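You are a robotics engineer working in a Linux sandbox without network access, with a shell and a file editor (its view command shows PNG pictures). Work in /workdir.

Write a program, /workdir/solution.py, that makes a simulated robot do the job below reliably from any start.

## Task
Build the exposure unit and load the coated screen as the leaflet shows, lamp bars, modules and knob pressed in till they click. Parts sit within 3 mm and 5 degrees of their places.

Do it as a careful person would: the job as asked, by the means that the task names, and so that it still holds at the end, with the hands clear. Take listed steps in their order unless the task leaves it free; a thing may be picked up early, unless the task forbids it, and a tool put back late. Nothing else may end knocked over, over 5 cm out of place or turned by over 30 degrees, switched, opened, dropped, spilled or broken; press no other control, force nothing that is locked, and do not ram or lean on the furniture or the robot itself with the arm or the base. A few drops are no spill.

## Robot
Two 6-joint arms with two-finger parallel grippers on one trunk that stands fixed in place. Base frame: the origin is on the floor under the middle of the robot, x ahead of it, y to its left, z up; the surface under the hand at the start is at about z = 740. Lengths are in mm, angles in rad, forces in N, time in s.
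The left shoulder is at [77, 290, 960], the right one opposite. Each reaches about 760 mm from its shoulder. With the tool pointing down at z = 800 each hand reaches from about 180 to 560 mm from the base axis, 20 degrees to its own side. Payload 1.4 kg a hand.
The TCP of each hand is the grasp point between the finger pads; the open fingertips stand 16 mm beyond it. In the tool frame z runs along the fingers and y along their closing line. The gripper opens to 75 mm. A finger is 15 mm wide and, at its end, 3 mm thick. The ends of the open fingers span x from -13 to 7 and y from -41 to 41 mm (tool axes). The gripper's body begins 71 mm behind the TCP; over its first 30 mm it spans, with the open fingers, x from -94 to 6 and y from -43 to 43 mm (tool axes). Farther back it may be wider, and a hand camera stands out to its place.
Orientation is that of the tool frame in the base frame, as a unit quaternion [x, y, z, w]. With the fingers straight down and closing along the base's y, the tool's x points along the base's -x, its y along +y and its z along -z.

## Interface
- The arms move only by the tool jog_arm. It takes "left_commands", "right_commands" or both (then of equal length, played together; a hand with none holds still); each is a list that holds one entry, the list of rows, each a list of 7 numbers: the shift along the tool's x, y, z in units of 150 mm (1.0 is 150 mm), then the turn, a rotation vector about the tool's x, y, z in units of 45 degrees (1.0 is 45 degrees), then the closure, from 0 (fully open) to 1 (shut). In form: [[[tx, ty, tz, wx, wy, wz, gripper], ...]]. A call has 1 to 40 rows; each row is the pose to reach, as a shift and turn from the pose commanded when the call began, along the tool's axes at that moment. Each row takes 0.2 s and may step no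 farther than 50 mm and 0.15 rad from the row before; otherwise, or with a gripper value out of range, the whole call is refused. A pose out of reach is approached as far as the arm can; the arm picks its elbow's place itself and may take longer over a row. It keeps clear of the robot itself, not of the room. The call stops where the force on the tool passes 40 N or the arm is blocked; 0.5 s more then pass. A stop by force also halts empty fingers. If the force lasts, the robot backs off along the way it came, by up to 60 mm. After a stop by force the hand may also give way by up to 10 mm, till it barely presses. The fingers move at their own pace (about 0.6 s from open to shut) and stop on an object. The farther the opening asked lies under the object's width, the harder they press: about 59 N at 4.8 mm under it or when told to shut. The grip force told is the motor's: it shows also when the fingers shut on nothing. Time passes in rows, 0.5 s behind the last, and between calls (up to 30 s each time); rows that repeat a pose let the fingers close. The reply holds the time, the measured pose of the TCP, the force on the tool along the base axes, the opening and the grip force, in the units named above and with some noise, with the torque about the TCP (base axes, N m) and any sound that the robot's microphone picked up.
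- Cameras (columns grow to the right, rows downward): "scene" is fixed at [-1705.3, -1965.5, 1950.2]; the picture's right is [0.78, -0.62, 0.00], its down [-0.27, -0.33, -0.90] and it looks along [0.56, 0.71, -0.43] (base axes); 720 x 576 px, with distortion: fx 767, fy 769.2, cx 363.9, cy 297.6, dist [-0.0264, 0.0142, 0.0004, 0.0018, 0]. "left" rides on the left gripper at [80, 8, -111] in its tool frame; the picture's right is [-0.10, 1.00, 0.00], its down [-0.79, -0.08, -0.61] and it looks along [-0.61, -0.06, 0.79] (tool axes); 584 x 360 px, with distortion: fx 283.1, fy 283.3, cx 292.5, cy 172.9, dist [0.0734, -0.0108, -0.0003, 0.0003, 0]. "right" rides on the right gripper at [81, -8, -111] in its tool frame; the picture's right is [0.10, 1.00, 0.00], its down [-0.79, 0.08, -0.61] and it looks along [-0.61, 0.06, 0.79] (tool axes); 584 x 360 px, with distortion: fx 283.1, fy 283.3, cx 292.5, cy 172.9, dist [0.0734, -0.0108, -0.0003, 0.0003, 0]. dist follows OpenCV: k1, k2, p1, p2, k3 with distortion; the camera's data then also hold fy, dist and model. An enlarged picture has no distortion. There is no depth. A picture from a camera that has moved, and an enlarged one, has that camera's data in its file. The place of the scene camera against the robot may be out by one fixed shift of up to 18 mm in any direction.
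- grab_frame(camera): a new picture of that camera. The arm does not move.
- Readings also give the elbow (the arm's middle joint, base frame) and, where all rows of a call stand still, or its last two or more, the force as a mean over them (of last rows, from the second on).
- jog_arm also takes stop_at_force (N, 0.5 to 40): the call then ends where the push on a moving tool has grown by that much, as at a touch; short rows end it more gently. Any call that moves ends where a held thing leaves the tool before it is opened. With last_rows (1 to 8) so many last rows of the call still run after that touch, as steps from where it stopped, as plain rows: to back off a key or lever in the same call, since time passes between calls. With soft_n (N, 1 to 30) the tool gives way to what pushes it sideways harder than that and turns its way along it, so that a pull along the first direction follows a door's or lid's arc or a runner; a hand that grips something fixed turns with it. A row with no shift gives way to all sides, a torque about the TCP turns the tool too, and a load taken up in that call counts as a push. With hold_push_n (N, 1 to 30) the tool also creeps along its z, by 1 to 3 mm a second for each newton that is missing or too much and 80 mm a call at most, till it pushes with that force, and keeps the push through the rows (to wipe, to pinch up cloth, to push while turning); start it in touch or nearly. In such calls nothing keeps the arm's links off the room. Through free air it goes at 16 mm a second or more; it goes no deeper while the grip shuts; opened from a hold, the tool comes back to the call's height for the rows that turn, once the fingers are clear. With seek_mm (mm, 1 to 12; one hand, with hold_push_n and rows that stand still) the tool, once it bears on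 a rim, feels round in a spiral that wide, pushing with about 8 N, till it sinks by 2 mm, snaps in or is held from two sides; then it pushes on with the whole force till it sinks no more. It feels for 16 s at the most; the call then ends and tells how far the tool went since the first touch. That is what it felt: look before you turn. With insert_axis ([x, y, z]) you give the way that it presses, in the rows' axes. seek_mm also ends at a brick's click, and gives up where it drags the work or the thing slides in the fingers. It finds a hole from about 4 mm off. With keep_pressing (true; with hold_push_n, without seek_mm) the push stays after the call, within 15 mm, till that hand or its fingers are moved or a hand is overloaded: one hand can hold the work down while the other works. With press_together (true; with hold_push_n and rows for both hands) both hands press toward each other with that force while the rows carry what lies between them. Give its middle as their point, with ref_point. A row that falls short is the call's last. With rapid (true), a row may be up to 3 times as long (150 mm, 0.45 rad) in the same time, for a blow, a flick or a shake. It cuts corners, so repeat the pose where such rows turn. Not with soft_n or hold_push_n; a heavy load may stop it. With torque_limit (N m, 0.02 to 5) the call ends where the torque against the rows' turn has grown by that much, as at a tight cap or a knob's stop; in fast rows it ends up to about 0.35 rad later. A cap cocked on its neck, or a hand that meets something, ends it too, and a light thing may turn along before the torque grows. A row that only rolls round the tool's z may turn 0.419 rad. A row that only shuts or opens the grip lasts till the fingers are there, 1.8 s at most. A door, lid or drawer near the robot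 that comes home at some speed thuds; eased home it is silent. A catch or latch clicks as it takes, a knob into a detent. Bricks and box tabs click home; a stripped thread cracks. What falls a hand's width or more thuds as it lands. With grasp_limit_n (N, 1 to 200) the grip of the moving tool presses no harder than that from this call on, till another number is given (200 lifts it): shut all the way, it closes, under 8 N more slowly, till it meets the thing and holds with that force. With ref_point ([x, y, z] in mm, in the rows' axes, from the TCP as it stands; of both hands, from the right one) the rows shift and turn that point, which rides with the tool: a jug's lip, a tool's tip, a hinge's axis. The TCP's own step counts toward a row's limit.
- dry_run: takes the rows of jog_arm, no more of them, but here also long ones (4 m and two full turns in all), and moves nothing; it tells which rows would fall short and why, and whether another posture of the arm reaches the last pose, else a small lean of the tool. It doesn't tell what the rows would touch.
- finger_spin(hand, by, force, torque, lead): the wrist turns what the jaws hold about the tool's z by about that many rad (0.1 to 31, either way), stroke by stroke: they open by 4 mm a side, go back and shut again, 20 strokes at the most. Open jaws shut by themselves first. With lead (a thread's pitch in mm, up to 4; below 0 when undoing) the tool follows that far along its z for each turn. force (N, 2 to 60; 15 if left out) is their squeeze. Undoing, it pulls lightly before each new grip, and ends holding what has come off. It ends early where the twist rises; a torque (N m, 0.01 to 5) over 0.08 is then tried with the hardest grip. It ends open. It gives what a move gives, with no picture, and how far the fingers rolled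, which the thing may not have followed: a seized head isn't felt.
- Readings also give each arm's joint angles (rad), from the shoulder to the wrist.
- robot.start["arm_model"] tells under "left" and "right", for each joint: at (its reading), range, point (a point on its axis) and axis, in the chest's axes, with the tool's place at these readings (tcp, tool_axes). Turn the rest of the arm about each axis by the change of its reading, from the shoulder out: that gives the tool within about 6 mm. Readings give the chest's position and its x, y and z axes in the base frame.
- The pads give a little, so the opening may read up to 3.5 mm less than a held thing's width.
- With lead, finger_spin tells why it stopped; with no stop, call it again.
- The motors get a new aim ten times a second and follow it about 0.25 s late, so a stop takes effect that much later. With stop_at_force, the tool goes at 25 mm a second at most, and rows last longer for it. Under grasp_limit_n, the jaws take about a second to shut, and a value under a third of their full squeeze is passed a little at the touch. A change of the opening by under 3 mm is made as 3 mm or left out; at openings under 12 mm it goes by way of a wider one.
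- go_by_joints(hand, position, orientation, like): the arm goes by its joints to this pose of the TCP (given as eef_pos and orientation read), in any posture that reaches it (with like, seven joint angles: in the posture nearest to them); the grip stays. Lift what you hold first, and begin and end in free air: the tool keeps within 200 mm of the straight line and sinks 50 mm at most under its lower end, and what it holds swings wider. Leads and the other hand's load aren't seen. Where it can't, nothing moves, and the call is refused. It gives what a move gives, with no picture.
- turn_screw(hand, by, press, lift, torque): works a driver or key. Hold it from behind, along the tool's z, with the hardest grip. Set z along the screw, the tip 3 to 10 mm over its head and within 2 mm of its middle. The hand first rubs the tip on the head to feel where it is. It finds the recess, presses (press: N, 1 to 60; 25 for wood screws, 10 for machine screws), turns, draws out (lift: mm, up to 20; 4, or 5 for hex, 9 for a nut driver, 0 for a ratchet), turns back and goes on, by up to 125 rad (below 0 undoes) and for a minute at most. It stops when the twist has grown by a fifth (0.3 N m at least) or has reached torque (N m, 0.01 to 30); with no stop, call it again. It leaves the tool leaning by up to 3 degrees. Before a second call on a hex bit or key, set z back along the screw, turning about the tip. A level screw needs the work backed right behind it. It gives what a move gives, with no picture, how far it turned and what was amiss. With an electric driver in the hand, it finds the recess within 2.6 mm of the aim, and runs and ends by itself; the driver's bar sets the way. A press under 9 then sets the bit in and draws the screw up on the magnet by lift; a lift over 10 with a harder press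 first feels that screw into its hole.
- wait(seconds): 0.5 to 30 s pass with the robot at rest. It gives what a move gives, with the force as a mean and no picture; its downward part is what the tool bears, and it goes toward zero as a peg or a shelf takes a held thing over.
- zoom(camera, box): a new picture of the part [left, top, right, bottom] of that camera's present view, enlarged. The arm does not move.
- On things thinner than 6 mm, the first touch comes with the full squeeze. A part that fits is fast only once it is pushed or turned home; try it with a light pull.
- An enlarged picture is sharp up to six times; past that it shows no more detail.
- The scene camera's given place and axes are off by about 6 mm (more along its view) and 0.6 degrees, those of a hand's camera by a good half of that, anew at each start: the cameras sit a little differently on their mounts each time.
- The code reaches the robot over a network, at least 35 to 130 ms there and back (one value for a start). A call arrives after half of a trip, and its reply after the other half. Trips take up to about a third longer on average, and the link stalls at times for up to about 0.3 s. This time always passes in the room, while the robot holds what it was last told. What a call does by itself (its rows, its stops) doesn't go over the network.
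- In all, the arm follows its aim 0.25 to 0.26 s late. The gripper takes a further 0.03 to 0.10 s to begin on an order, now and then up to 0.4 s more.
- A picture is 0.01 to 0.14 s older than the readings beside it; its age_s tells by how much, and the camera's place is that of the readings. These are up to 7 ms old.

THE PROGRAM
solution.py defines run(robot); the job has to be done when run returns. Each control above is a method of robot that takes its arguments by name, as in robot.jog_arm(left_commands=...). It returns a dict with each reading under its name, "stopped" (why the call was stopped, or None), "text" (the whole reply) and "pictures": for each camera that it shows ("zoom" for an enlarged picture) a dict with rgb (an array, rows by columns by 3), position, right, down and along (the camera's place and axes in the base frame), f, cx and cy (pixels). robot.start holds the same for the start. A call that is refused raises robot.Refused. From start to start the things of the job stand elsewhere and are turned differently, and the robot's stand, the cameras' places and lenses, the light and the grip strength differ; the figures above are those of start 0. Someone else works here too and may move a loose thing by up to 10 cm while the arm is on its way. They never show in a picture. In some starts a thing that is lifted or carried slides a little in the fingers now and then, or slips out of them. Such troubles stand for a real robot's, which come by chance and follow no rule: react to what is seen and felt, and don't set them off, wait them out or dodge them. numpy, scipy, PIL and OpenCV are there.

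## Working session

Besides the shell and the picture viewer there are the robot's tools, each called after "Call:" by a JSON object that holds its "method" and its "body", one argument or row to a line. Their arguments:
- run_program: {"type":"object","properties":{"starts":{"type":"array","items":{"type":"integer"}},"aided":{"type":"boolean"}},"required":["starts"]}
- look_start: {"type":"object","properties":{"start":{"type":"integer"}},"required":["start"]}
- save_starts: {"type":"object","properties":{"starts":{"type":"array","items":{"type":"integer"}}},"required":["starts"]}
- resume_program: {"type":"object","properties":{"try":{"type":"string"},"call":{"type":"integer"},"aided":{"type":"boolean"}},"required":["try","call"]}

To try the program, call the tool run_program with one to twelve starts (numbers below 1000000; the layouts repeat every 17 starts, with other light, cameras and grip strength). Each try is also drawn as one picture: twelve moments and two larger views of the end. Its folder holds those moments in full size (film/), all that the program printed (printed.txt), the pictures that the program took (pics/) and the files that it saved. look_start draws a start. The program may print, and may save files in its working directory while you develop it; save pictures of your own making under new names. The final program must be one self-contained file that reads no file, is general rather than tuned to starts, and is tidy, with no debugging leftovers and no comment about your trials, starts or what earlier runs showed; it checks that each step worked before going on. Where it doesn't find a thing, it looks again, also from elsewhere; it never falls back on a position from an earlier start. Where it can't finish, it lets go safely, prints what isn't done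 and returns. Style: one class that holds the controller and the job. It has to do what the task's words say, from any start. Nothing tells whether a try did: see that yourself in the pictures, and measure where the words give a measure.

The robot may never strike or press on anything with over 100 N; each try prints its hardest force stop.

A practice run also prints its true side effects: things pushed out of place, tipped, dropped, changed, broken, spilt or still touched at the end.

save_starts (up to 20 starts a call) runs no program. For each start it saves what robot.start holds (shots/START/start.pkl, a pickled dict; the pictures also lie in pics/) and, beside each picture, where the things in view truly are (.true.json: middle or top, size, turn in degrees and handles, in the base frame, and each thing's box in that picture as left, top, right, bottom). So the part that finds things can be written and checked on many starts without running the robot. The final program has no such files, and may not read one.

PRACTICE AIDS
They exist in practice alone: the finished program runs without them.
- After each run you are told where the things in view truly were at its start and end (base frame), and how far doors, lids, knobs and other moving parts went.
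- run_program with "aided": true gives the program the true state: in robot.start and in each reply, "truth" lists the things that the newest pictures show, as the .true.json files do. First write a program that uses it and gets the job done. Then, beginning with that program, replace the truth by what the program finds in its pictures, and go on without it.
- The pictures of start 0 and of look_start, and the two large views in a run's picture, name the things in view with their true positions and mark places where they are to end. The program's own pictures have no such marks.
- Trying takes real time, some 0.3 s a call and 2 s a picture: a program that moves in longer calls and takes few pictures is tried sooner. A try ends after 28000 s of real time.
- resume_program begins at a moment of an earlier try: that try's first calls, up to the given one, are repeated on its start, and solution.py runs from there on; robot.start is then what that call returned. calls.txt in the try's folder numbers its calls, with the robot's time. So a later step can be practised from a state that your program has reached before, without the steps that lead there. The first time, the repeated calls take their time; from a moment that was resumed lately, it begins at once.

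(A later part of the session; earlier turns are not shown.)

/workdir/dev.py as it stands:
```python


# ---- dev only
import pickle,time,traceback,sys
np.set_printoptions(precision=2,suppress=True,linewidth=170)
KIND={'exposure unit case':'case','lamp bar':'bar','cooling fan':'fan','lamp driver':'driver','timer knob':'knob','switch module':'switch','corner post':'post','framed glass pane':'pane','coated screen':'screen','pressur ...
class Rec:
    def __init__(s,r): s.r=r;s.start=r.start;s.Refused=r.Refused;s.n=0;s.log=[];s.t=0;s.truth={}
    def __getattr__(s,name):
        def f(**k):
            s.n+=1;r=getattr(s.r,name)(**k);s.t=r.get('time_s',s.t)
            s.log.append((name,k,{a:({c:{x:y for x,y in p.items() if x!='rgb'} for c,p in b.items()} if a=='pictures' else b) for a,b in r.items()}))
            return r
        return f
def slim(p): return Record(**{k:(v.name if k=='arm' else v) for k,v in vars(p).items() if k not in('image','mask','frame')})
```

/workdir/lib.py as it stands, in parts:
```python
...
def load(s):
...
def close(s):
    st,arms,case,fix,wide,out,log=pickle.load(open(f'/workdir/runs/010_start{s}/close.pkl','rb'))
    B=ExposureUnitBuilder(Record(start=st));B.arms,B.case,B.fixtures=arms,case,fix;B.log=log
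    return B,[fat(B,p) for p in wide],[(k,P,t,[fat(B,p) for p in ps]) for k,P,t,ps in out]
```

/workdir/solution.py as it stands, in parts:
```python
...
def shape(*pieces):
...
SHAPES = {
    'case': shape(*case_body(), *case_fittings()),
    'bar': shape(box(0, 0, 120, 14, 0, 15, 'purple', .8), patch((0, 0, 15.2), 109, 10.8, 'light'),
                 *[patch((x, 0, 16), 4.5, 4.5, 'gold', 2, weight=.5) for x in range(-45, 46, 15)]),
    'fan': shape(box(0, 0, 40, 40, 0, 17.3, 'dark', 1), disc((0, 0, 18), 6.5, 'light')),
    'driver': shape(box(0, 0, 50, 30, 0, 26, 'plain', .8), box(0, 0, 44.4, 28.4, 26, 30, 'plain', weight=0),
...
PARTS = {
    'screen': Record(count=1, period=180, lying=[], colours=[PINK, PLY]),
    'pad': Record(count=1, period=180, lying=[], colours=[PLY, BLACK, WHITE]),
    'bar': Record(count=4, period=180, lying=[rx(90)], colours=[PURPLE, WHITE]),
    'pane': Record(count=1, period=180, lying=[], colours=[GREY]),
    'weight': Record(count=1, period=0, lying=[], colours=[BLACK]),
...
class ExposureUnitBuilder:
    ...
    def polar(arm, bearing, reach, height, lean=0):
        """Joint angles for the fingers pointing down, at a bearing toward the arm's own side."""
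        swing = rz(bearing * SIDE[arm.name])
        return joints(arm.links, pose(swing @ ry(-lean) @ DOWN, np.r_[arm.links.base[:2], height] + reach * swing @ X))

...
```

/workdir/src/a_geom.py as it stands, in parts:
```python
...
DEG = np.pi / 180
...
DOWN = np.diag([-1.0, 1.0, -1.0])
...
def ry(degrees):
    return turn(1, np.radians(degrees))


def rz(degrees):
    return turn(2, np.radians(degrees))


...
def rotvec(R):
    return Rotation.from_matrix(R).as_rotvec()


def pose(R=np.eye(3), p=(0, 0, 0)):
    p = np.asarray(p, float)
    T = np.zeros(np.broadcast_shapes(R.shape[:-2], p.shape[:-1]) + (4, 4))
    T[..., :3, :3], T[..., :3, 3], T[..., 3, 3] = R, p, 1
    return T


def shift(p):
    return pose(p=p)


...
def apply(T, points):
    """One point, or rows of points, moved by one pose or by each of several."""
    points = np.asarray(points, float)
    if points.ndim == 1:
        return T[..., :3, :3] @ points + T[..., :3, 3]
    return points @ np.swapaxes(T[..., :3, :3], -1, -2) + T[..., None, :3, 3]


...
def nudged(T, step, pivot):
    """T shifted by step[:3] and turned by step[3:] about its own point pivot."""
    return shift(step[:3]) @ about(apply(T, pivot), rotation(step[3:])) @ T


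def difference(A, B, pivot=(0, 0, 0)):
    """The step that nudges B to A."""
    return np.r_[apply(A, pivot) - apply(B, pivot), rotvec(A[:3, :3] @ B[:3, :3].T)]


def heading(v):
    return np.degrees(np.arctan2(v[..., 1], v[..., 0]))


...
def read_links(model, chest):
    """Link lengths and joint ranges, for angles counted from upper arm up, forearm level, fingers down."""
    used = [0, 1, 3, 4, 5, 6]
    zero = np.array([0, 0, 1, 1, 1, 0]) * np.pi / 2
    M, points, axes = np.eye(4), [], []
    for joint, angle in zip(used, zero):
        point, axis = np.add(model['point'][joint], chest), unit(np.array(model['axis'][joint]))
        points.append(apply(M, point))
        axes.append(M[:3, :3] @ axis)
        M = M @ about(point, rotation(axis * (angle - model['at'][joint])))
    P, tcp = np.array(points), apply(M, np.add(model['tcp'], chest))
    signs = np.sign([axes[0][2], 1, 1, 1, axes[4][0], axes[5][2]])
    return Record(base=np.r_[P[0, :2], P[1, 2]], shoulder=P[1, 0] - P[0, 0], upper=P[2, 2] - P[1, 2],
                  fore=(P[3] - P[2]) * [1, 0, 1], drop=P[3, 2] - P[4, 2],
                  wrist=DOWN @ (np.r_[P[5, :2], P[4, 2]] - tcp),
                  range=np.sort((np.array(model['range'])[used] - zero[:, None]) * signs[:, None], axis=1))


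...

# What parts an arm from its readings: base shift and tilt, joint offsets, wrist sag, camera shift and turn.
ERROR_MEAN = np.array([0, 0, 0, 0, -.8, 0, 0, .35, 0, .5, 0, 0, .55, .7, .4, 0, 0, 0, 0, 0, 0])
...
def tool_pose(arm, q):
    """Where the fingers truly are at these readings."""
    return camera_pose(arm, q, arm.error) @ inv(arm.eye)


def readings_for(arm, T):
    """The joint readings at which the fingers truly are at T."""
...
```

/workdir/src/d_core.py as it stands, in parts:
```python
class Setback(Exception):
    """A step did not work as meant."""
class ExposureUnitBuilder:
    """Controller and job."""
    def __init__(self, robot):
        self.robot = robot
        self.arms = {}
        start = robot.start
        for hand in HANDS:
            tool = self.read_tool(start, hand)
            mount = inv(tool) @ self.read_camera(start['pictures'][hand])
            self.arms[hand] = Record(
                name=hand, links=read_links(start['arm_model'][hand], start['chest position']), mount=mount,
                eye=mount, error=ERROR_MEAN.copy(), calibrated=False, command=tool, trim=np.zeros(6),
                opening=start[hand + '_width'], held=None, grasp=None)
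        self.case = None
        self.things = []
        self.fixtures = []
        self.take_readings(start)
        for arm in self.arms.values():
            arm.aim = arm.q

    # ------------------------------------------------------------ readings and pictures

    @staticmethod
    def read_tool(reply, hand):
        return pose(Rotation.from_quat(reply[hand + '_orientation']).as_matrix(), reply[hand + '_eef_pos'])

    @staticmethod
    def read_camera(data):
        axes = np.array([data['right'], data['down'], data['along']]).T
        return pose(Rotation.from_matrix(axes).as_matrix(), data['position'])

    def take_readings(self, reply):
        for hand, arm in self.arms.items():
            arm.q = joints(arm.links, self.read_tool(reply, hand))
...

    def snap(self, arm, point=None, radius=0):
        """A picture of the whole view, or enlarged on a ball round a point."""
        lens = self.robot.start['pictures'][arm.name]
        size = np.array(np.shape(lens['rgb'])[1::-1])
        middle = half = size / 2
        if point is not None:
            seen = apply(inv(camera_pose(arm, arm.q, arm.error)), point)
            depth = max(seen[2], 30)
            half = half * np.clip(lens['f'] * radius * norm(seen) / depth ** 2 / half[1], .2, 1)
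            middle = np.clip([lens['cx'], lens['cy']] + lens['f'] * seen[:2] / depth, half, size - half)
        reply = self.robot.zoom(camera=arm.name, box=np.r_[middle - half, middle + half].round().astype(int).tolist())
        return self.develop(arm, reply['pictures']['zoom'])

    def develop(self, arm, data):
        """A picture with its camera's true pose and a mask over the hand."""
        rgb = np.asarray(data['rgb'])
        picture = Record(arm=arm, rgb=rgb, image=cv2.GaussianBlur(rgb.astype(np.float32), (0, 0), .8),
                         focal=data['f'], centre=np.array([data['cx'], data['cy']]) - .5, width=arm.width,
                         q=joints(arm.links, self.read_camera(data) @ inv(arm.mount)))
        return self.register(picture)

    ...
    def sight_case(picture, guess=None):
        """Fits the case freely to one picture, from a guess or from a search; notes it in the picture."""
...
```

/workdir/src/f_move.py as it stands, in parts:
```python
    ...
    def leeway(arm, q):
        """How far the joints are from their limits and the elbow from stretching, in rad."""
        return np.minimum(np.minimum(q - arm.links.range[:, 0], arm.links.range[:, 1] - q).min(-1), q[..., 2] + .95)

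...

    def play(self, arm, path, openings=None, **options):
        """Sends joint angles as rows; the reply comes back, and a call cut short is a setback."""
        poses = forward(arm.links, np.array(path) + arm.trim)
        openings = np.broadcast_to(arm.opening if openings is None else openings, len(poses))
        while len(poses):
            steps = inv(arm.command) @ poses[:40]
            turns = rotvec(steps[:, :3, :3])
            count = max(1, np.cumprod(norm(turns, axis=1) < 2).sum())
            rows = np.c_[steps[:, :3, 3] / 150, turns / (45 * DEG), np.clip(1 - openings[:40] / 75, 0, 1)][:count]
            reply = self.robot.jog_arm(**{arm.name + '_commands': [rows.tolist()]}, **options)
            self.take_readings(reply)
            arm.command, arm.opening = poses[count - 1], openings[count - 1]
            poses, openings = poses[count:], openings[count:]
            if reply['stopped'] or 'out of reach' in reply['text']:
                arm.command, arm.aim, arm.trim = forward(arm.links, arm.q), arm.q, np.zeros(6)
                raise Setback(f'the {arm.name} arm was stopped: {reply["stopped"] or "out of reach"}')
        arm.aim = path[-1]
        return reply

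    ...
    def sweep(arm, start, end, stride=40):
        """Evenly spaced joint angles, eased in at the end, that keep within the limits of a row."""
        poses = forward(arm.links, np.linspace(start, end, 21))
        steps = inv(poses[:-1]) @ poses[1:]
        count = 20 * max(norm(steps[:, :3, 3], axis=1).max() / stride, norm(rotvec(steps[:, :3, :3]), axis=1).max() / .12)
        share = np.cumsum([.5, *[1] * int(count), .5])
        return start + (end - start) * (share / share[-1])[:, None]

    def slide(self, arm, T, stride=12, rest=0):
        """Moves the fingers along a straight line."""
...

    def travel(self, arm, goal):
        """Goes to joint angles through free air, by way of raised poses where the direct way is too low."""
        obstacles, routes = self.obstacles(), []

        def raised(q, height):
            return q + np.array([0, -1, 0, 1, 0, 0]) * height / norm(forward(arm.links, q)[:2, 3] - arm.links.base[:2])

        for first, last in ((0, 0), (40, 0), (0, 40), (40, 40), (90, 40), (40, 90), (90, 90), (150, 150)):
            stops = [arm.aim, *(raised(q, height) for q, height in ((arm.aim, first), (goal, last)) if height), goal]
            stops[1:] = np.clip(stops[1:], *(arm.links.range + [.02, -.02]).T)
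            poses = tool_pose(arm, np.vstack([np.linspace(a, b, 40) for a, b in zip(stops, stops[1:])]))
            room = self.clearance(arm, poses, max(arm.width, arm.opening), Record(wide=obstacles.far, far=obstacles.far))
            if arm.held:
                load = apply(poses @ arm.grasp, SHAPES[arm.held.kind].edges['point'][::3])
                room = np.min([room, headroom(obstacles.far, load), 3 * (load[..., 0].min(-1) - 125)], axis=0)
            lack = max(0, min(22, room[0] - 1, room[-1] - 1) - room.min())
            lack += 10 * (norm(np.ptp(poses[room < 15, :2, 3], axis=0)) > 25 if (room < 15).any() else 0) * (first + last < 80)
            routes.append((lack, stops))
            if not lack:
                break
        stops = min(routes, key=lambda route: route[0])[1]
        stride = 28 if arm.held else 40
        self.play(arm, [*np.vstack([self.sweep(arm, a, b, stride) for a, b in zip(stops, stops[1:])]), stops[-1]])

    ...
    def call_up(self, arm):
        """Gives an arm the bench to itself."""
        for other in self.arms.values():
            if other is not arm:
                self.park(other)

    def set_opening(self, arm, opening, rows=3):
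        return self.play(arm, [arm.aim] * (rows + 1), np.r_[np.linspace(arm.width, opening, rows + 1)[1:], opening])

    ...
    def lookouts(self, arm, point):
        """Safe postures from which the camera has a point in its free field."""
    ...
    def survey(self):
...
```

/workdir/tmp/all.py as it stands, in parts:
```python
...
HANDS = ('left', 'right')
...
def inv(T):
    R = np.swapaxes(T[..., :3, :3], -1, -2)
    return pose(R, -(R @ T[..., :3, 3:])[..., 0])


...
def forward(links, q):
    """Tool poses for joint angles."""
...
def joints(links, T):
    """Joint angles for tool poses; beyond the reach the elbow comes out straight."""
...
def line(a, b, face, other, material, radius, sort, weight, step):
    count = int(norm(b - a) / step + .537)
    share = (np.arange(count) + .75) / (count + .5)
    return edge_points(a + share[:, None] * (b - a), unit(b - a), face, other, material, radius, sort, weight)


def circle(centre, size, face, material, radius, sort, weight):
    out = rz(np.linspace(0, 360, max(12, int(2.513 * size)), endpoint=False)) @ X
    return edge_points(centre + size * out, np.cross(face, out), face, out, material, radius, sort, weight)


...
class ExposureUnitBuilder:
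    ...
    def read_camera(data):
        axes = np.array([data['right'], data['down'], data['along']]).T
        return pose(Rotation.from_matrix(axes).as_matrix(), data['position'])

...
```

Call:
{"method": "run_program", "body": {
  "starts": [16],
  "aided": true
}}

```text
start 16: the program ran to its end; ended at 202 s after 140 calls; force stops 0; side effects: none; picture: runs/012_start16/film.png
truly, at the start (base frame, mm): exposure unit case middle [542.0, 5.0, 759.0], turned -86.0 degrees; corner post middle [500.0, 268.0, 780.0], turned 70.0 degrees; corner post middle [419.0, 209.0, 780.0], turned -71.0 degrees; corner post middle [488.0, 229.0, 780.0], turned -56.0 degrees; corner post middle [542.0, 285.0, 780.0], turned 87.0 degrees; framed glass pane middle [615.0, 401.0, 755.0], turned -11.0 degrees; coated screen middle [398.0, 394.0, 758.0], turned 166.0 degrees; pressure pad middle [605.0, -235.0, 780.0], turned -89.0 degrees; ring weight middle [449.0, -384.0, 760.0], turned -53.0 degrees; lamp bar middle [520.0, -237.0, 757.0], turned -89.0 degrees; lamp bar middle [476.0, -238.0, 757.0], turned -89.0 degrees; lamp bar middle [432.0, -238.0, 757.0], turned -89.0 degrees; lamp bar middle [333.0, -210.0, 757.0], turned -130.0 degrees; lamp driver middle [561.0, -345.0, 764.0], turned 44.0 degrees; cooling fan middle [684.0, -422.0, 753.0], turned -49.0 degrees; switch module middle [579.0, -439.0, 752.0], turned 169.0 degrees
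truly, at the end (base frame, mm): exposure unit case middle [485.0, 8.0, 759.0], turned -84.0 degrees; corner post middle [500.0, 268.0, 780.0], turned 70.0 degrees; corner post middle [419.0, 209.0, 780.0], turned -71.0 degrees; corner post middle [488.0, 229.0, 780.0], turned -56.0 degrees; corner post middle [542.0, 285.0, 780.0], turned 87.0 degrees; framed glass pane middle [615.0, 401.0, 755.0], turned -11.0 degrees; coated screen middle [398.0, 394.0, 758.0], turned 166.0 degrees; pressure pad middle [605.0, -235.0, 780.0], turned -89.0 degrees; ring weight middle [449.0, -384.0, 760.0], turned -53.0 degrees; lamp bar middle [520.0, -237.0, 757.0], turned -89.0 degrees; lamp bar middle [476.0, -238.0, 757.0], turned -89.0 degrees; lamp bar middle [432.0, -238.0, 757.0], turned -89.0 degrees; lamp bar middle [333.0, -210.0, 757.0], turned -130.0 degrees; lamp driver middle [561.0, -345.0, 764.0], turned 44.0 degrees; cooling fan middle [684.0, -422.0, 753.0], turned -49.0 degrees; switch module middle [579.0, -439.0, 752.0], turned 169.0 degrees
[4.28 1.16 0.  ]
down 192.6 [452.3, -16.1, 776.8] F [0.9, -0.1, 0.7] w 21.9 0.0 None []
shut 194.2 [450.6, -15.5, 774.6] F [2.3, -1.8, 0.1] w 3.0 53.2 None []
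pull 196.7 [445.6, -16.5, 774.5] F [11.2, -1.5, -0.6] w 3.6 53.8 None []
pull 199.1 [421.0, -15.5, 776.2] F [12.4, -1.6, -5.2] w 3.9 53.5 None []
Traceback (most recent call last):
  File "solution.py", line 1081, in run
    for d in(40,80,130):say('pull',B.slide(arm,shift(-d*X)@G,6,2),'left')
                                   ~~~~~~~^^^^^^^^^^^^^^^^^^^^^^^
  File "solution.py", line 940, in slide
    return self.play(arm, path)
           ~~~~~~~~~^^^^^^^^^^^
  File "solution.py", line 918, in play
    raise Setback(f'the {arm.name} arm was stopped: {reply["stopped"] or "out of reach"}')
<run_path>.Setback: the left arm was stopped: stopped in row 11 (left hand): the held thing left the tool; the commanded pose is now the measured one
```

View /workdir/runs/012_start16/film.png

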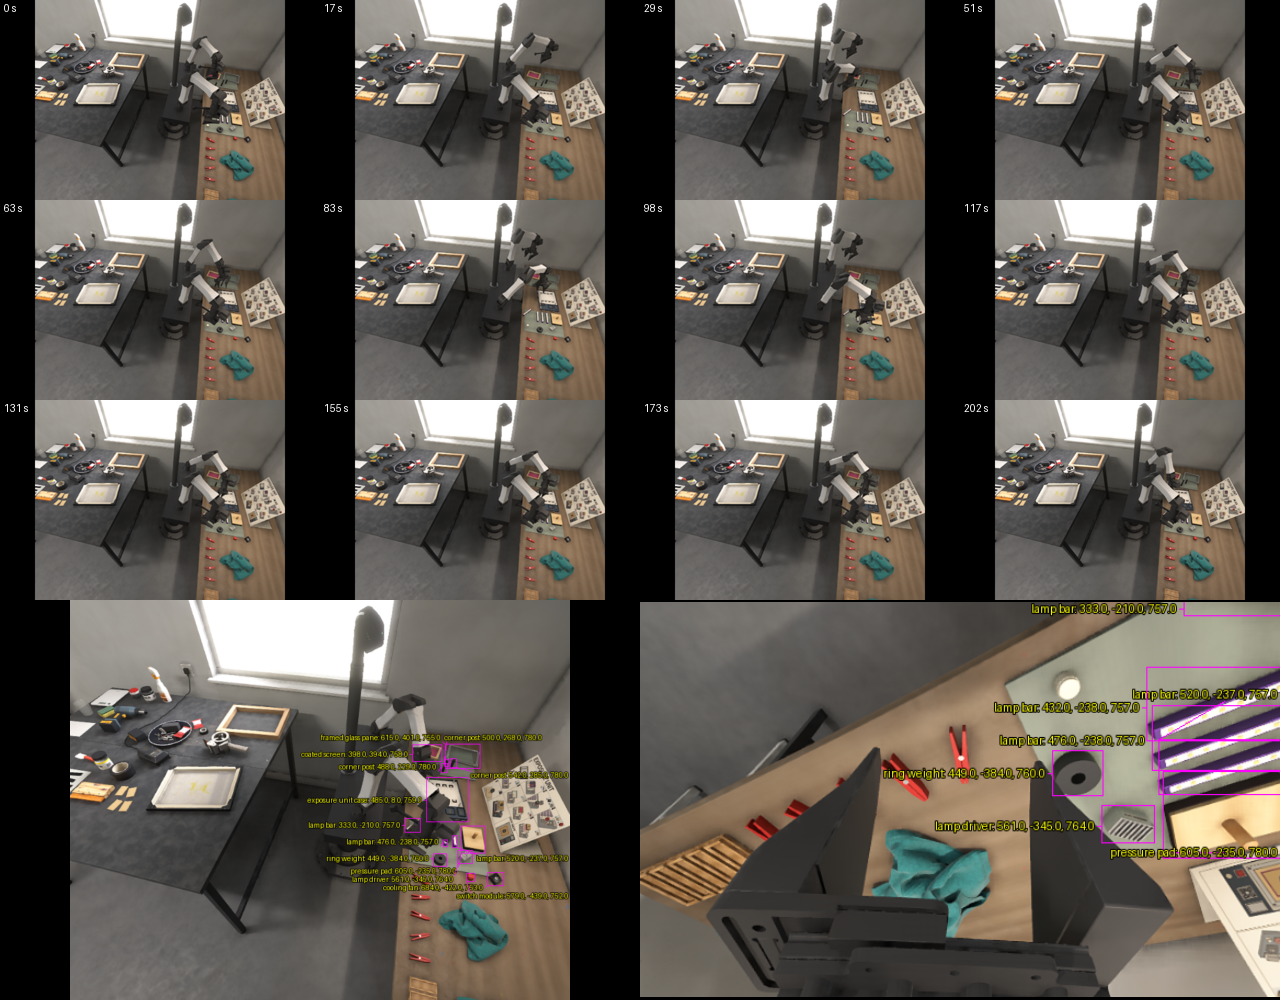

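```bash
cd /workdir; cat > t8.py <<'E'
from lib import *
o=pickle.load(open('runs/012_start16/lag.pkl','rb'))
q0,a,q=[np.array([x[i] for x in o]) for i in range(3)];F=np.array([x[4] for x in o])
im=np.full((500,1500,3),255,np.uint8)
for j in range(6):
    cx,cy=250+500*(j%3),125+250*(j//3)
    cv2.line(im,(cx-240,cy),(cx+240,cy),(0,0,0));cv2.line(im,(cx,cy-120),(cx,cy+120),(0,0,0))
    for t in(-10,-5,5,10):cv2.line(im,(cx-240,cy+t*10),(cx+240,cy+t*10),(220,220,220))
    for k in range(len(q)):cv2.circle(im,(int(cx+np.clip((a-q0)[k,j]*4000,-240,240)),int(cy-(a-q)[k,j]*10000)),3,(0,0,255) if k%3==0 else (255,0,0),-1)
cv2.imwrite('m.png',im);print(F.std(0),np.abs(F).max(0),q.mean(0))
E
python3 t8.py
```

```text
[4.77 3.01 0.71] [10.7  6.2  2.4] [-0.62  0.84 -0.29 -0.84 -0.36 -0.84]
```

View /workdir/m.png

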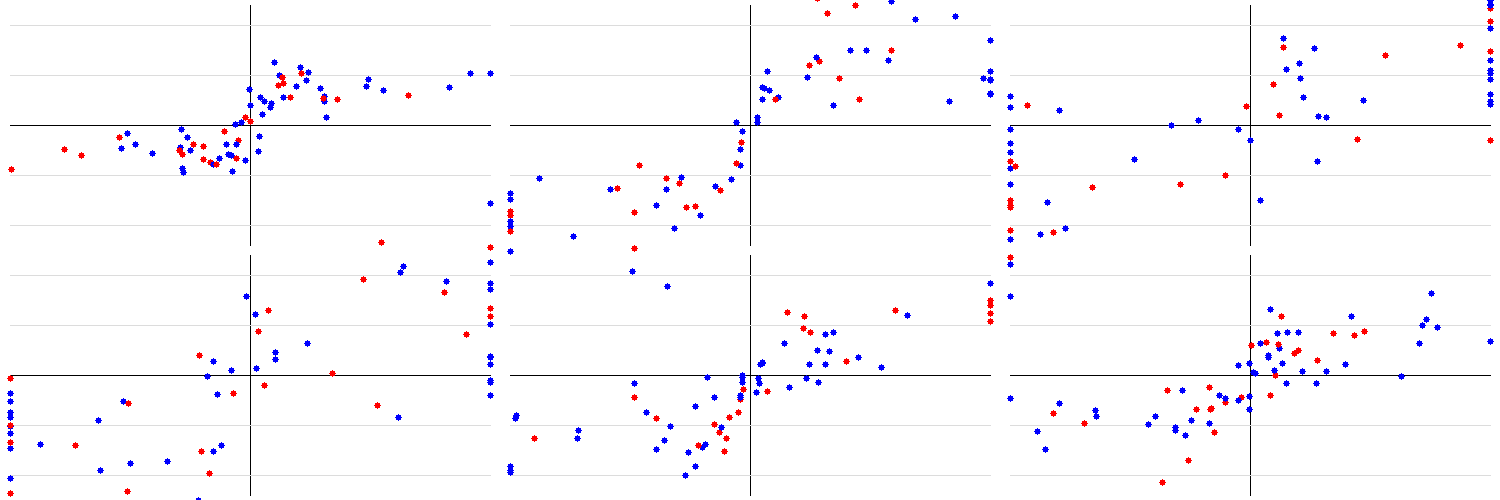

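```bash
cd /workdir
cat > t8.py <<'E'
from lib import *
o=pickle.load(open('runs/012_start16/lag.pkl','rb'))
q0,a,q,J=[np.array([x[i] for x in o]) for i in range(4)];J=J[:,[0,1,3,4,5,6]]
sg=np.sign([np.corrcoef(q[:,j],J[:,j])[0,1] for j in range(6)]);zero=np.array([0,0,1,1,1,0])*np.pi/2
Q=(J-zero)*sg;print(sg,(Q-q).mean(0)*1e3,(Q-q).std(0)*1e3)
d=(a[1:]-Q[:-1]);l=(a-Q)[1:]
for j in range(6):
    print(j,[ '%.1f+-%.1f'%(l[m,j].mean()*1e3,l[m,j].std()*1e3) for m in(d[:,j]>.01,d[:,j]<-.01)])
for s in (0,5,13):
  B,W,O=close(s);R={h:[] for h in HANDS}
  for n,k,r in B.log:
    if n=='jog_arm': last=r
    else:
        h=k['camera'];A=B.arms[h];qq=joints(A.links,B.read_camera(r['pictures']['zoom'])@inv(A.mount));Q=(np.array(last[h+'_joint angles'])[[0,1,3,4,5,6]]-zero)*sg
        R[h].append(np.r_[(Q-qq)*1e3,forward(A.links,Q)[:3,3]-last[h+'_eef_pos'],forward(A.links,qq)[:3,3]-last[h+'_eef_pos']])
  for h in HANDS: print(h,np.mean(R[h],0),'\n   ',np.std(R[h],0))
print({k:v for k,v in r['pictures']['zoom'].items()});print(A.links)
E
python3 t8.py
```

```text
[-1.  1.  1.  1.  1.  1.] [ 0.02  0.55 -0.4   0.17 -0.   -0.09] [0.66 1.05 1.79 1.76 0.98 0.94]
0 ['3.9+-1.3', '-2.7+-1.2']
1 ['6.3+-3.2', '-9.0+-2.8']
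2 ['7.1+-5.3', '-5.6+-5.4']
3 ['6.2+-5.6', '-7.0+-4.5']
4 ['3.7+-2.6', '-5.9+-2.5']
5 ['3.5+-2.2', '-4.6+-2.3']
left [ 0.26 -0.84  0.6   0.49 -1.    0.16 -0.28  0.11  0.09 -0.05  0.25 -0.13] 
    [0.89 1.34 2.72 1.81 1.25 0.9  0.24 0.23 0.26 0.38 0.32 0.21]
right [-493.33    0.69   -1.04    0.15  -30.17 -273.53   -0.06 -172.99    0.25   -0.53    0.3     0.18] 
    [ 817.7     1.83    3.09    1.99  467.76 2063.81    0.27  286.86    0.26    0.59    0.83    0.34]
left [-0.28  1.99 -4.17  2.36 -0.23  0.07  0.04 -0.    0.01 -0.46  0.14 -0.19] 
    [1.27 1.27 2.6  1.68 0.65 0.92 0.2  0.29 0.31 0.36 0.45 0.27]
right [-1023.3      0.11    -0.02    -1.03    87.97 -1093.41     0.09  -377.78     0.2     -0.58     0.63     0.23] 
    [ 695.63    2.07    3.      2.03  504.64 1820.43    0.26  265.43    0.35    0.52    0.5     0.24]
left [ 0.27 -2.13  4.43 -2.55 -0.41  0.07 -0.13  0.09 -0.12  0.41  0.15  0.04] 
    [1.07 3.31 5.76 3.96 0.76 1.06 0.26 0.3  0.28 0.34 0.32 0.18]
right [ -548.15    -2.78     5.07    -3.08    64.71 -1327.95     0.07  -156.13    -0.04     0.34     1.04     0.13] 
    [ 741.18    2.93    5.43    3.42  545.66 1662.32    0.26  285.52    0.28    0.46    0.56    0.29]
{'position': array([ 606.7,  116.5, 1002.4]), 'right': array([-0.86,  0.1 , -0.49]), 'down': array([-0.28,  0.73,  0.62]), 'along': array([ 0.42,  0.68, -0.61]), 'f': 545.1, 'cx': 45.1, 'cy': 324.4, 'age_s': 0.037}
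namespace(base=array([ 60. , 300. , 959.9]), shoulder=np.float64(20.008495251625106), upper=np.float64(263.9957195157673), fore=array([244.96,  -0.  ,  59.98]), drop=np.float64(73.99338515618024), wrist=array([ -43.99,   -0.04, -166.24]), range=array([[-3.02,  2.58],
       [-1.54,  2.06],
       [-1.54,  1.48],
       [-3.11, -0.03],
       [-1.54,  1.54],
       [-2.06,  2.06]]))
```

```bash
cd /workdir; cat > ed.py <<'E'
"""dev: exact replacement helper"""
def sub(f,a,b):
    f='/workdir/src/'+f if '/' not in f else f;s=open(f).read();assert s.count(a)==1,(f,s.count(a),a);open(f,'w').write(s.replace(a,b))
def cut(f,a,z,b=''):
    """replace from a up to (not including) z"""
    f='/workdir/src/'+f if '/' not in f else f;s=open(f).read();assert s.count(a)==1,(f,s.count(a),a);i=s.index(a);j=s.index(z,i+1) if z else len(s);open(f,'w').write(s[:i]+b+s[j:])
E
git init -q . 2>/dev/null; printf 'runs\nshots\ntmp\n*.png\nstart0\n__pycache__\n' > .gitignore; git add -A >/dev/null 2>&1; git -c user.name=a -c user.email=a@b commit -qm wip 2>&1 | tail -1
python3 - <<'E'
from ed import *
sub('a_geom.py',"""wrist=DOWN @ (np.r_[P[5, :2], P[4, 2]] - tcp),
""","""wrist=DOWN @ (np.r_[P[5, :2], P[4, 2]] - tcp), used=used, zero=zero, signs=signs,
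""")
sub('a_geom.py',"""# What parts an arm""",'''# How far each joint trails its command through friction (rad), and how far it yields (rad per N mm).
LAG = np.array([3.5, 8, 7, 7, 5, 4]) / 1000
GIVE = 1 / np.array([80e3, 80e3, 80e3, 10e3, 10e3, 10e3])


def strain(links, q, force, point=np.zeros(3)):
    """How far the commands have to lead the joints for a point of the tool to push with this force."""
    moves = apply(forward(links, q + 1e-5 * np.eye(6)), point) - apply(forward(links, q), point)
    return GIVE * (moves @ force) / 1e-5


# What parts an arm''')
cut('d_core.py',"        for hand in HANDS:\n            tool =","    def snap",'''        for hand in HANDS:
            self.arms[hand] = Record(name=hand, links=read_links(start['arm_model'][hand], start['chest position']),
                                     error=ERROR_MEAN.copy(), calibrated=False, held=None, grasp=None)
        self.case = None
        self.things = []
        self.fixtures = []
        self.take_readings(start)
        for hand, arm in self.arms.items():
            camera = start['pictures'][hand]
            axes = Rotation.from_matrix(np.array([camera['right'], camera['down'], camera['along']]).T).as_matrix()
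            self.rebase(arm)
            arm.mount = arm.eye = inv(arm.command) @ pose(axes, camera['position'])
            arm.opening = arm.width

    # ------------------------------------------------------------ readings and pictures

    def take_readings(self, reply):
        for hand, arm in self.arms.items():
            arm.q = (np.array(reply[hand + '_joint angles'])[arm.links.used] - arm.links.zero) * arm.links.signs
            arm.width, arm.force = reply[hand + '_width'], np.array(reply[hand + '_ft_force'])

    @staticmethod
    def rebase(arm):
        """Takes the measured pose as the commanded one, as the robot does at the start and after a stop."""
        arm.command, arm.aim, arm.trim = forward(arm.links, arm.q), arm.q, np.zeros(6)

''')
sub('d_core.py',"""width=arm.width,
                         q=joints(arm.links, self.read_camera(data) @ inv(arm.mount)))""","width=arm.width, q=arm.q)")
cut('f_move.py',"    def play(","    @staticmethod\n    def sweep",'''    def play(self, arm, path, openings=None, trims=None):
        """Sends joint angles as rows, each led by its trim; a call cut short is a setback."""
        trims = np.broadcast_to(arm.trim if trims is None else trims, np.shape(path))
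        poses = forward(arm.links, path + trims)
        openings = np.broadcast_to(arm.opening if openings is None else openings, len(poses))
        while len(poses):
            steps = inv(arm.command) @ poses[:40]
            turns = rotvec(steps[:, :3, :3])
            count = max(1, np.cumprod(norm(turns, axis=1) < 2).sum())
            rows = np.c_[steps[:, :3, 3] / 150, turns / (45 * DEG), np.clip(1 - openings[:40] / 75, 0, 1)][:count]
            reply = self.robot.jog_arm(**{arm.name + '_commands': [rows.tolist()]})
            self.take_readings(reply)
            arm.command, arm.opening = poses[count - 1], openings[count - 1]
            poses, openings = poses[count:], openings[count:]
            if reply['stopped'] or 'out of reach' in reply['text']:
                self.rebase(arm)
                raise Setback(f'the {arm.name} arm was stopped: {reply["stopped"] or "out of reach"}')
        arm.aim, arm.trim = path[-1], trims[-1]
        return reply

''')
sub('f_move.py',"    def travel(",'''    def settle(self, arm, T, way=-Z, tolerance=.5):
        """Brings the fingers exactly to T, every joint coming from the side that it will go on from along way."""
        q = readings_for(arm, T)
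        lead = LAG * np.where(readings_for(arm, shift(10 * way) @ T) - q < -LAG, -1, 1)
        trim = arm.trim if arm.trim.any() else lead
        for _ in range(4):
            path = [*self.sweep(arm, arm.aim, q - 3 * lead, 10), *(q - k * lead for k in (3, 1, .5, .2, 0))]
            self.play(arm, path, trims=trim)
            if norm(difference(tool_pose(arm, arm.q), T, 20 * Z)[:3] * [1, 1, .5]) < tolerance:
                break
            trim = trim + .9 * (q - arm.q)

    def travel(''')
sub('f_move.py',"""for a, b in zip(stops, stops[1:])]), stops[-1]])""","""for a, b in zip(stops, stops[1:])]), stops[-1]], trims=0)""")
E
cat >> dev.py <<'E'
def say(tag,r,h): print(tag,r['time_s'],r[h+'_eef_pos'],'F',r[h+'_ft_force'],'w',r[h+'_width'],r[h+'_grasp_force'],r['stopped'],[l for l in r['text'].split('\n') if not l.startswith(('left','right','chest','time'))])
def true_things(B,R):
    tr=list({(t['name'],tuple(t['centre'])):t for d in [l[2] for l in R.log]+[R.start] for t in d.get('truth',[])}.values())
    c=[t for t in tr if 'case' in t['name']][0];off=B.case.T[:3,3]+19*Z-c['centre'];print(off)
    for t in tr:
        if KIND.get(t['name']) in PARTS: k=KIND[t['name']];B.things.append(Record(kind=k,T=pose(rz(t['yaw']),off+t['centre']-SHAPES[k].centre),seat=None))
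E
cat > x2.py <<'E'
def run(robot):
    R=Rec(robot);B=ExposureUnitBuilder(R);out=[]
    def note(tag,r):
        out.append((tag,arm.aim,arm.trim,arm.q,r['left_ft_force'],r['left_torque']));say(tag,r,'left');print('    off',difference(tool_pose(arm,arm.q),tool_pose(arm,arm.aim),15*Z)*[1,1,1,57,57,57])
    try:
        wide=B.survey();arm=B.arms['left'];B.call_up(arm);true_things(B,R)
        G=max([B.case.T@pose(rz(a)@ry(t)@DOWN,(10,-93.5,31)) for a in(0,180) for t in(-20,0,20)],key=lambda T:B.leeway(arm,readings_for(arm,T)))
        H=shift(30*Z)@G;arm.opening=22;B.travel(arm,readings_for(arm,shift(30*Z)@H));rng=np.random.default_rng(0)
        for k in range(14):
            s=[1,2,4][k%3];T=nudged(H,rng.normal(0,1,6)*[s,s,s,s*.004,s*.004,s*.004],(0,0,0));n=R.n
            B.settle(arm,T);e=lambda:difference(tool_pose(arm,arm.q),tool_pose(arm,arm.aim),15*Z)[:3];e1=e();B.play(arm,[arm.aim]*8);e2=e();B.slide(arm,shift(-8*Z)@T,2.5);print(R.n-n,e1,e2,e(),arm.trim*1e3)
        B.settle(arm,H);note('down',B.slide(arm,G,5,1));note('shut',B.set_opening(arm,0))
        F=0;q=arm.aim
        for F in range(4,21,2):
            note(f'pull{F}',B.play(arm,[q]*3,trims=np.linspace(arm.trim,strain(arm.links,q,-F*X,10*Z),4)[1:]))
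            if tool_pose(arm,arm.q)[0,3]<G[0,3]-5:break
        for d in range(0,140,20):
            path=readings_for(arm,shift(-np.linspace(d+5,d+20,4)[:,None]*X)@G);note(f'd{d+20}',B.play(arm,path,trims=[strain(arm.links,q,-(F-2)*X,10*Z) for q in path]))
        note('relax',B.play(arm,np.linspace(arm.aim,arm.q,6),trims=np.linspace(arm.trim,0,6)))
        note('open',B.set_opening(arm,22));B.slide(arm,shift(70*Z)@tool_pose(arm,arm.q));p=B.snap(arm)
        P=apply(B.case.T,20*Z)-135*X;o=B.lookouts(arm,P);B.travel(arm,o.q[np.argmin(abs(o.distance-280)+300*abs(o.slope[:,0])-300*o.ray[:,2])]);B.case.T=B.sight_case(B.snap(arm),shift(-135*X)@B.case.T);print(B.case.T)
        P=apply(B.case.T,(-40,0,13));G=pose(rz(heading(P-arm.links.base))@DOWN,P+15.5*Z);arm.opening=0;B.travel(arm,readings_for(arm,shift(40*Z)@G));B.settle(arm,shift(6*Z)@G);B.snap(arm)
        note('touch',B.slide(arm,shift(-2*Z)@G,2));q=arm.q
        for F in(3,6,10,15,20,25,30,15,0):
            note(f'press{F}',B.play(arm,[q]*5,trims=np.linspace(arm.trim,strain(arm.links,q,-F*Z,15*Z),6)[1:]))
        B.slide(arm,shift(60*Z)@G)
    except Exception: traceback.print_exc(file=sys.stdout)
    pickle.dump((out,arm),open('lag.pkl','wb'))
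E
cat src/*.py dev.py x2.py > solution.py
```

```text
bash: line 153: git: command not found
```

Call:
{"method": "run_program", "body": {
  "starts": [16],
  "aided": true
}}

```text
start 16: the program ran to its end; ended at 333 s after 179 calls; force stops 0; side effects: none; picture: runs/013_start16/film.png
truly, at the start (base frame, mm): exposure unit case middle [542.0, 5.0, 759.0], turned -86.0 degrees; corner post middle [500.0, 268.0, 780.0], turned 70.0 degrees; corner post middle [419.0, 209.0, 780.0], turned -71.0 degrees; corner post middle [488.0, 229.0, 780.0], turned -56.0 degrees; corner post middle [542.0, 285.0, 780.0], turned 87.0 degrees; framed glass pane middle [615.0, 401.0, 755.0], turned -11.0 degrees; coated screen middle [398.0, 394.0, 758.0], turned 166.0 degrees; pressure pad middle [605.0, -235.0, 780.0], turned -89.0 degrees; ring weight middle [449.0, -384.0, 760.0], turned -53.0 degrees; lamp bar middle [520.0, -237.0, 757.0], turned -89.0 degrees; lamp bar middle [476.0, -238.0, 757.0], turned -89.0 degrees; lamp bar middle [432.0, -238.0, 757.0], turned -89.0 degrees; lamp bar middle [333.0, -210.0, 757.0], turned -130.0 degrees; lamp driver middle [561.0, -345.0, 764.0], turned 44.0 degrees; cooling fan middle [684.0, -422.0, 753.0], turned -49.0 degrees; switch module middle [579.0, -439.0, 752.0], turned 169.0 degrees
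truly, at the end (base frame, mm): exposure unit case middle [436.0, 8.0, 759.0], turned -83.0 degrees; corner post middle [500.0, 268.0, 780.0], turned 70.0 degrees; corner post middle [419.0, 209.0, 780.0], turned -71.0 degrees; corner post middle [488.0, 229.0, 780.0], turned -56.0 degrees; framed glass pane middle [615.0, 401.0, 755.0], turned -11.0 degrees; coated screen middle [398.0, 394.0, 758.0], turned 166.0 degrees; pressure pad middle [605.0, -235.0, 780.0], turned -89.0 degrees; ring weight middle [449.0, -384.0, 760.0], turned -53.0 degrees; lamp bar middle [520.0, -237.0, 757.0], turned -89.0 degrees; lamp bar middle [476.0, -238.0, 757.0], turned -89.0 degrees; lamp bar middle [432.0, -238.0, 757.0], turned -89.0 degrees; lamp bar middle [333.0, -210.0, 757.0], turned -130.0 degrees; lamp driver middle [561.0, -345.0, 764.0], turned 44.0 degrees; cooling fan middle [684.0, -422.0, 753.0], turned -49.0 degrees; switch module middle [579.0, -439.0, 752.0], turned 169.0 degrees; timer knob middle [340.0, -365.0, 758.0], turned -61.0 degrees
2 -0.2 ]
pull8 287.8 [445.5, -13.8, 772.5] F [6.2, 0.8, 1.6] w 3.0 54.0 None []
    off [-6.17 -1.18  0.9   0.04  0.99 -0.43]
d20 289.2 [444.6, -13.9, 772.8] F [12.7, -1.4, 0.1] w 3.0 54.6 None []
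    off [14.88 -1.08  1.17 -1.44 -1.97  0.2 ]
d40 290.6 [433.9, -14.3, 772.6] F [13.3, -1.8, 0.1] w 3.6 54.0 None []
    off [24.37 -1.38  1.66 -1.71 -3.85  0.59]
d60 292.1 [417.3, -14.3, 772.7] F [12.9, -1.5, 0.7] w 3.6 53.7 None []
    off [27.83 -1.55  1.53 -1.69 -4.38  0.96]
d80 293.5 [397.3, -14.1, 772.8] F [13.8, -3.1, 0.3] w 3.6 54.2 None []
    off [27.8  -1.47  1.67 -1.56 -4.29  1.31]
d100 294.9 [379.3, -14.4, 773.2] F [16.7, -3.5, 0.2] w 3.6 53.8 None []
    off [30.72 -1.38  2.13 -1.47 -4.92  1.77]
d120 296.3 [358.1, -14.1, 773.2] F [12.7, -1.5, 0.1] w 3.6 54.3 None []
    off [29.61 -1.84  2.28 -1.33 -4.52  1.85]
d140 297.7 [338.9, -14.3, 773.7] F [12.9, -2.3, -0.3] w 3.6 54.1 None []
    off [30.34 -2.12  2.27 -1.21 -4.66  2.12]
relax 299.5 [341.9, -13.9, 773.8] F [1.2, -0.7, -0.3] w 3.3 54.4 None []
    off [ 2.3   0.4   0.27 -0.07 -0.33  0.3 ]
open 301.1 [339.7, -13.8, 773.6] F [0.2, -0.3, 0.6] w 21.6 0.1 None []
    off [ 0.53  1.17 -0.11  0.15  0.02  0.21]
[[  0.12   0.99   0.   441.27]
 [ -0.99   0.12   0.     8.67]
 [  0.    -0.     1.   739.22]
 [  0.     0.     0.     1.  ]]
touch 316.5 [431.8, 46.7, 768.7] F [-4.7, 1.2, 2.8] w 0.0 41.5 None []
    off [ 0.27 -0.86  3.02  0.18  0.09 -0.22]
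press3 318.1 [431.3, 46.2, 769.0] F [0.1, -1.2, 3.7] w 0.0 41.6 None []
    off [-0.72 -0.6  -0.39  0.06  0.09 -0.11]
press6 319.7 [431.6, 46.6, 768.4] F [-2.9, 2.4, 5.9] w 0.0 41.3 None []
    off [-0.14  0.53 -0.73  0.09 -0.06 -0.  ]
press10 321.3 [431.8, 46.6, 767.7] F [0.6, -0.7, 9.9] w 0.0 41.9 None []
    off [-0.1   0.51 -1.21  0.09 -0.06 -0.  ]
press15 322.9 [431.7, 47.2, 767.0] F [2.1, -1.8, 13.0] w 0.0 41.6 None []
    off [ 0.28  1.34 -1.68  0.09 -0.06  0.11]
press20 324.5 [431.3, 46.8, 766.4] F [-0.3, 1.0, 18.7] w 0.0 41.7 None []
    off [-0.58  1.07 -3.03  0.2  -0.    0.  ]
press25 326.1 [431.6, 47.6, 765.4] F [0.6, -2.0, 23.0] w 0.0 41.9 None []
    off [-0.12  1.85 -3.9   0.11 -0.14  0.11]
press30 327.7 [431.0, 47.4, 764.5] F [-3.0, 2.2, 27.6] w 0.0 41.1 None []
    off [-1.27  1.55 -4.76  0.33  0.19  0.  ]
press15 329.3 [431.5, 47.1, 767.2] F [0.3, -1.6, 14.3] w 0.0 41.7 None []
    off [-0.62  1.09 -2.7   0.27  0.09  0.  ]
press0 330.9 [431.4, 46.7, 769.1] F [-3.0, 2.3, 0.3] w 0.0 41.3 None []
    off [-0.43  0.72  0.13  0.19  0.08  0.  ]
```

```bash
cd /workdir; head -24 runs/013_start16/printed.txt; cat > t8.py <<'E'
from lib import *
o,arm=pickle.load(open('runs/013_start16/lag.pkl','rb'));D=[];TAU=[]
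for tag,aim,trim,q,F,M in o:
    T=forward(arm.links,q);J=np.array([difference(forward(arm.links,q+1e-5*e),T)/1e-5 for e in np.eye(6)])
    D.append(aim+trim-q);TAU.append(-J@np.r_[F,np.array(M)*1e3]/1e3)
D=np.array(D);TAU=np.array(TAU)
for j in range(6):
    p=np.polyfit(D[:,j],TAU[:,j],1);print(j,p,(TAU[:,j]-np.polyval(p,D[:,j])).std(),np.ptp(D[:,j]))
E
python3 t8.py
```

```text
[4.46 1.58 0.  ]
6 [-0.64 -0.22 -0.51] [-0.64 -0.22 -0.51] [ 0.44 -0.13  1.07] [ 0.92  3.92  3.99 -5.77  3.75  1.24]
4 [-0.37  0.   -0.57] [-0.65  0.21 -1.54] [ 0.1  -0.28  0.84] [ 0.99  7.02  3.69 -5.58  5.86  5.57]
6 [ 0.89 -0.21  1.89] [ 0.89 -0.21  1.89] [0.55 0.1  1.69] [ 3.26  6.06 -0.92  2.12  2.2  -0.07]
6 [-0.3   0.3   0.29] [-0.3   0.3   0.29] [-0.12 -0.46  0.52] [ 0.86  9.47 -2.16  1.67  7.43  1.17]
6 [ 0.24  0.17 -0.51] [ 0.24  0.17 -0.51] [ 0.03  0.4  -0.16] [ 1.15  6.19  4.34 -4.42  5.82  3.55]
6 [ 0.07 -1.25  0.68] [ 0.32 -0.18 -0.06] [-0.47 -0.76  0.99] [-0.08  8.18 -2.16 -0.28  4.88  4.4 ]
6 [ 1.01 -0.42  0.93] [ 0.74 -0.21 -0.04] [ 1.43 -0.67  2.75] [ 2.16  5.68 -0.09 -3.66  6.83  1.72]
6 [-0.62  0.75 -0.13] [-0.62  0.75 -0.13] [0.5  0.22 1.01] [ 4.87  7.97 -1.77  0.37  0.69 -1.61]
6 [ 0.1  -1.42  1.25] [-0.23 -1.18  0.22] [ 0.2  -1.43  1.81] [-0.8   8.68 -5.85  2.35  5.97  1.12]
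6 [ 0.38  0.02 -0.23] [ 0.65 -0.19  0.73] [0.1  0.31 0.33] [ 2.02  9.63 -3.88  1.9   6.13  4.82]
3 [ 0.39 -0.28 -0.38] [ 1.02  0.5  -0.37] [0.91 0.64 1.33] [ 2.02  9.63 -3.88  1.9   6.13  4.82]
6 [ 0.86  0.06 -0.02] [ 0.86  0.06 -0.02] [ 0.03 -0.58 -0.12] [ 1.86 11.18 -5.51  2.2   4.58  1.84]
6 [0.39 0.07 0.13] [0.39 0.07 0.13] [0.14 0.32 1.6 ] [ 2.18  4.3   2.48 -3.77  6.02  1.69]
6 [-1.28  1.36 -2.8 ] [-1.82  1.76 -3.34] [-0.12  0.54  1.03] [ 2.31  8.98 -0.04  0.76  4.56  0.61]
down 282.8 [452.4, -12.5, 773.2] F [0.0, 0.1, 1.7] w 21.9 0.1 None []
    off [ 1.99  0.46  2.3  -0.21 -0.16  0.42]
shut 284.2 [451.0, -12.3, 772.9] F [-4.1, 2.8, 2.1] w 3.0 53.8 None []
    off [-0.09  1.02  1.4  -0.05  0.42  0.14]
pull4 285.4 [447.6, -14.1, 773.4] F [9.5, -4.4, 0.8] w 3.0 53.8 None []
    off [-3.67 -1.59  1.56 -0.12  0.69 -0.31]
pull6 286.6 [446.2, -13.8, 772.8] F [6.4, -1.1, 0.5] w 3.0 54.1 None []
    off [-4.82 -0.8   1.22 -0.06  0.82 -0.2 ]
pull8 287.8 [445.5, -13.8, 772.5] F [6.2, 0.8, 1.6] w 3.0 54.0 None []
0 [74.34  0.11] 0.30247674789938805 0.0577523661162157
1 [66.92  0.9 ] 0.8656984743793807 0.15772336643484652
2 [102.99  -0.02] 0.9494318413232826 0.06552089288420931
3 [13.5   0.07] 0.599416554334658 0.31489179649242827
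4 [10.81  0.04] 0.11598236644606782 0.1424710430674403
5 [12.41  0.  ] 0.08502312403721644 0.04838180340908549
```

```bash
cd /workdir
cat > x2.py <<'E'
def run(robot):
    R=Rec(robot);B=ExposureUnitBuilder(R);out=[];arm=B.arms['left']
    def note(tag,r): out.append((tag,arm.aim,arm.trim,arm.q,np.array(r['left_eef_pos']),r['left_ft_force']))
    q=B.polar(arm,-20,420,860,10);B.play(arm,B.sweep(arm,arm.aim,q));T=forward(arm.links,q)
    for k in range(6):note('still',B.play(arm,[q]))
    for k in range(6):r=R.wait(seconds=.5);B.take_readings(r);note('wait',r)
    lead=LAG*[1,1,1,-1,1,1]
    for k in range(8):note('same',B.play(arm,[q-k*lead for k in(3,3,1,.5,.2,0)]))
    for k in range(8):note('slow',B.play(arm,[q-k*lead for k in(4,4,3,2,1.5,1,.7,.4,.2,0,0)]))
    for k in range(8):note('dither',B.play(arm,[q-k*lead for k in(2,-1.8,1.6,-1.4,1.2,-1,.8,-.6,.4,-.2,0)]))
    for j in range(5):
        for k in [*range(0,8),*range(8,-8,-1),*range(-8,1)]:note(j,B.play(arm,[q+k*.3*LAG*np.eye(6)[j]]))
    pickle.dump((out,arm),open('lag.pkl','wb'))
E
cat src/*.py dev.py x2.py > solution.py
```

```text
(no output)
```

Call:
{"method": "run_program", "body": {
  "starts": [16],
  "aided": true
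}}

```text
start 16: the program ran to its end; ended at 206 s after 202 calls; force stops 0; side effects: none; picture: runs/014_start16/film.png
truly, at the start (base frame, mm): exposure unit case middle [542.0, 5.0, 759.0], turned -86.0 degrees; corner post middle [500.0, 268.0, 780.0], turned 70.0 degrees; corner post middle [419.0, 209.0, 780.0], turned -71.0 degrees; corner post middle [488.0, 229.0, 780.0], turned -56.0 degrees; corner post middle [542.0, 285.0, 780.0], turned 87.0 degrees; framed glass pane middle [615.0, 401.0, 755.0], turned -11.0 degrees; coated screen middle [398.0, 394.0, 758.0], turned 166.0 degrees; pressure pad middle [605.0, -235.0, 780.0], turned -89.0 degrees; ring weight middle [449.0, -384.0, 760.0], turned -53.0 degrees; lamp bar middle [520.0, -237.0, 757.0], turned -89.0 degrees; lamp bar middle [476.0, -238.0, 757.0], turned -89.0 degrees; lamp bar middle [432.0, -238.0, 757.0], turned -89.0 degrees; lamp bar middle [333.0, -210.0, 757.0], turned -130.0 degrees; lamp driver middle [561.0, -345.0, 764.0], turned 44.0 degrees; cooling fan middle [684.0, -422.0, 753.0], turned -49.0 degrees; switch module middle [579.0, -439.0, 752.0], turned 169.0 degrees
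truly, at the end (base frame, mm): exposure unit case middle [542.0, 5.0, 759.0], turned -86.0 degrees; corner post middle [419.0, 209.0, 780.0], turned -71.0 degrees; framed glass pane middle [615.0, 401.0, 755.0], turned -11.0 degrees; coated screen middle [398.0, 394.0, 758.0], turned 166.0 degrees; pressure pad middle [605.0, -235.0, 780.0], turned -89.0 degrees; ring weight middle [449.0, -384.0, 760.0], turned -53.0 degrees; lamp bar middle [520.0, -237.0, 757.0], turned -89.0 degrees; lamp bar middle [476.0, -238.0, 757.0], turned -89.0 degrees; lamp bar middle [432.0, -238.0, 757.0], turned -89.0 degrees; lamp bar middle [333.0, -210.0, 757.0], turned -130.0 degrees; lamp driver middle [561.0, -345.0, 764.0], turned 44.0 degrees; cooling fan middle [684.0, -422.0, 753.0], turned -49.0 degrees; switch module middle [579.0, -439.0, 752.0], turned 169.0 degrees; timer knob middle [340.0, -365.0, 758.0], turned -61.0 degrees; parts board middle [501.0, 323.0, 750.0], turned -91.0 degrees; red peg middle [370.0, -500.0, 748.0], turned -20.0 degrees
```

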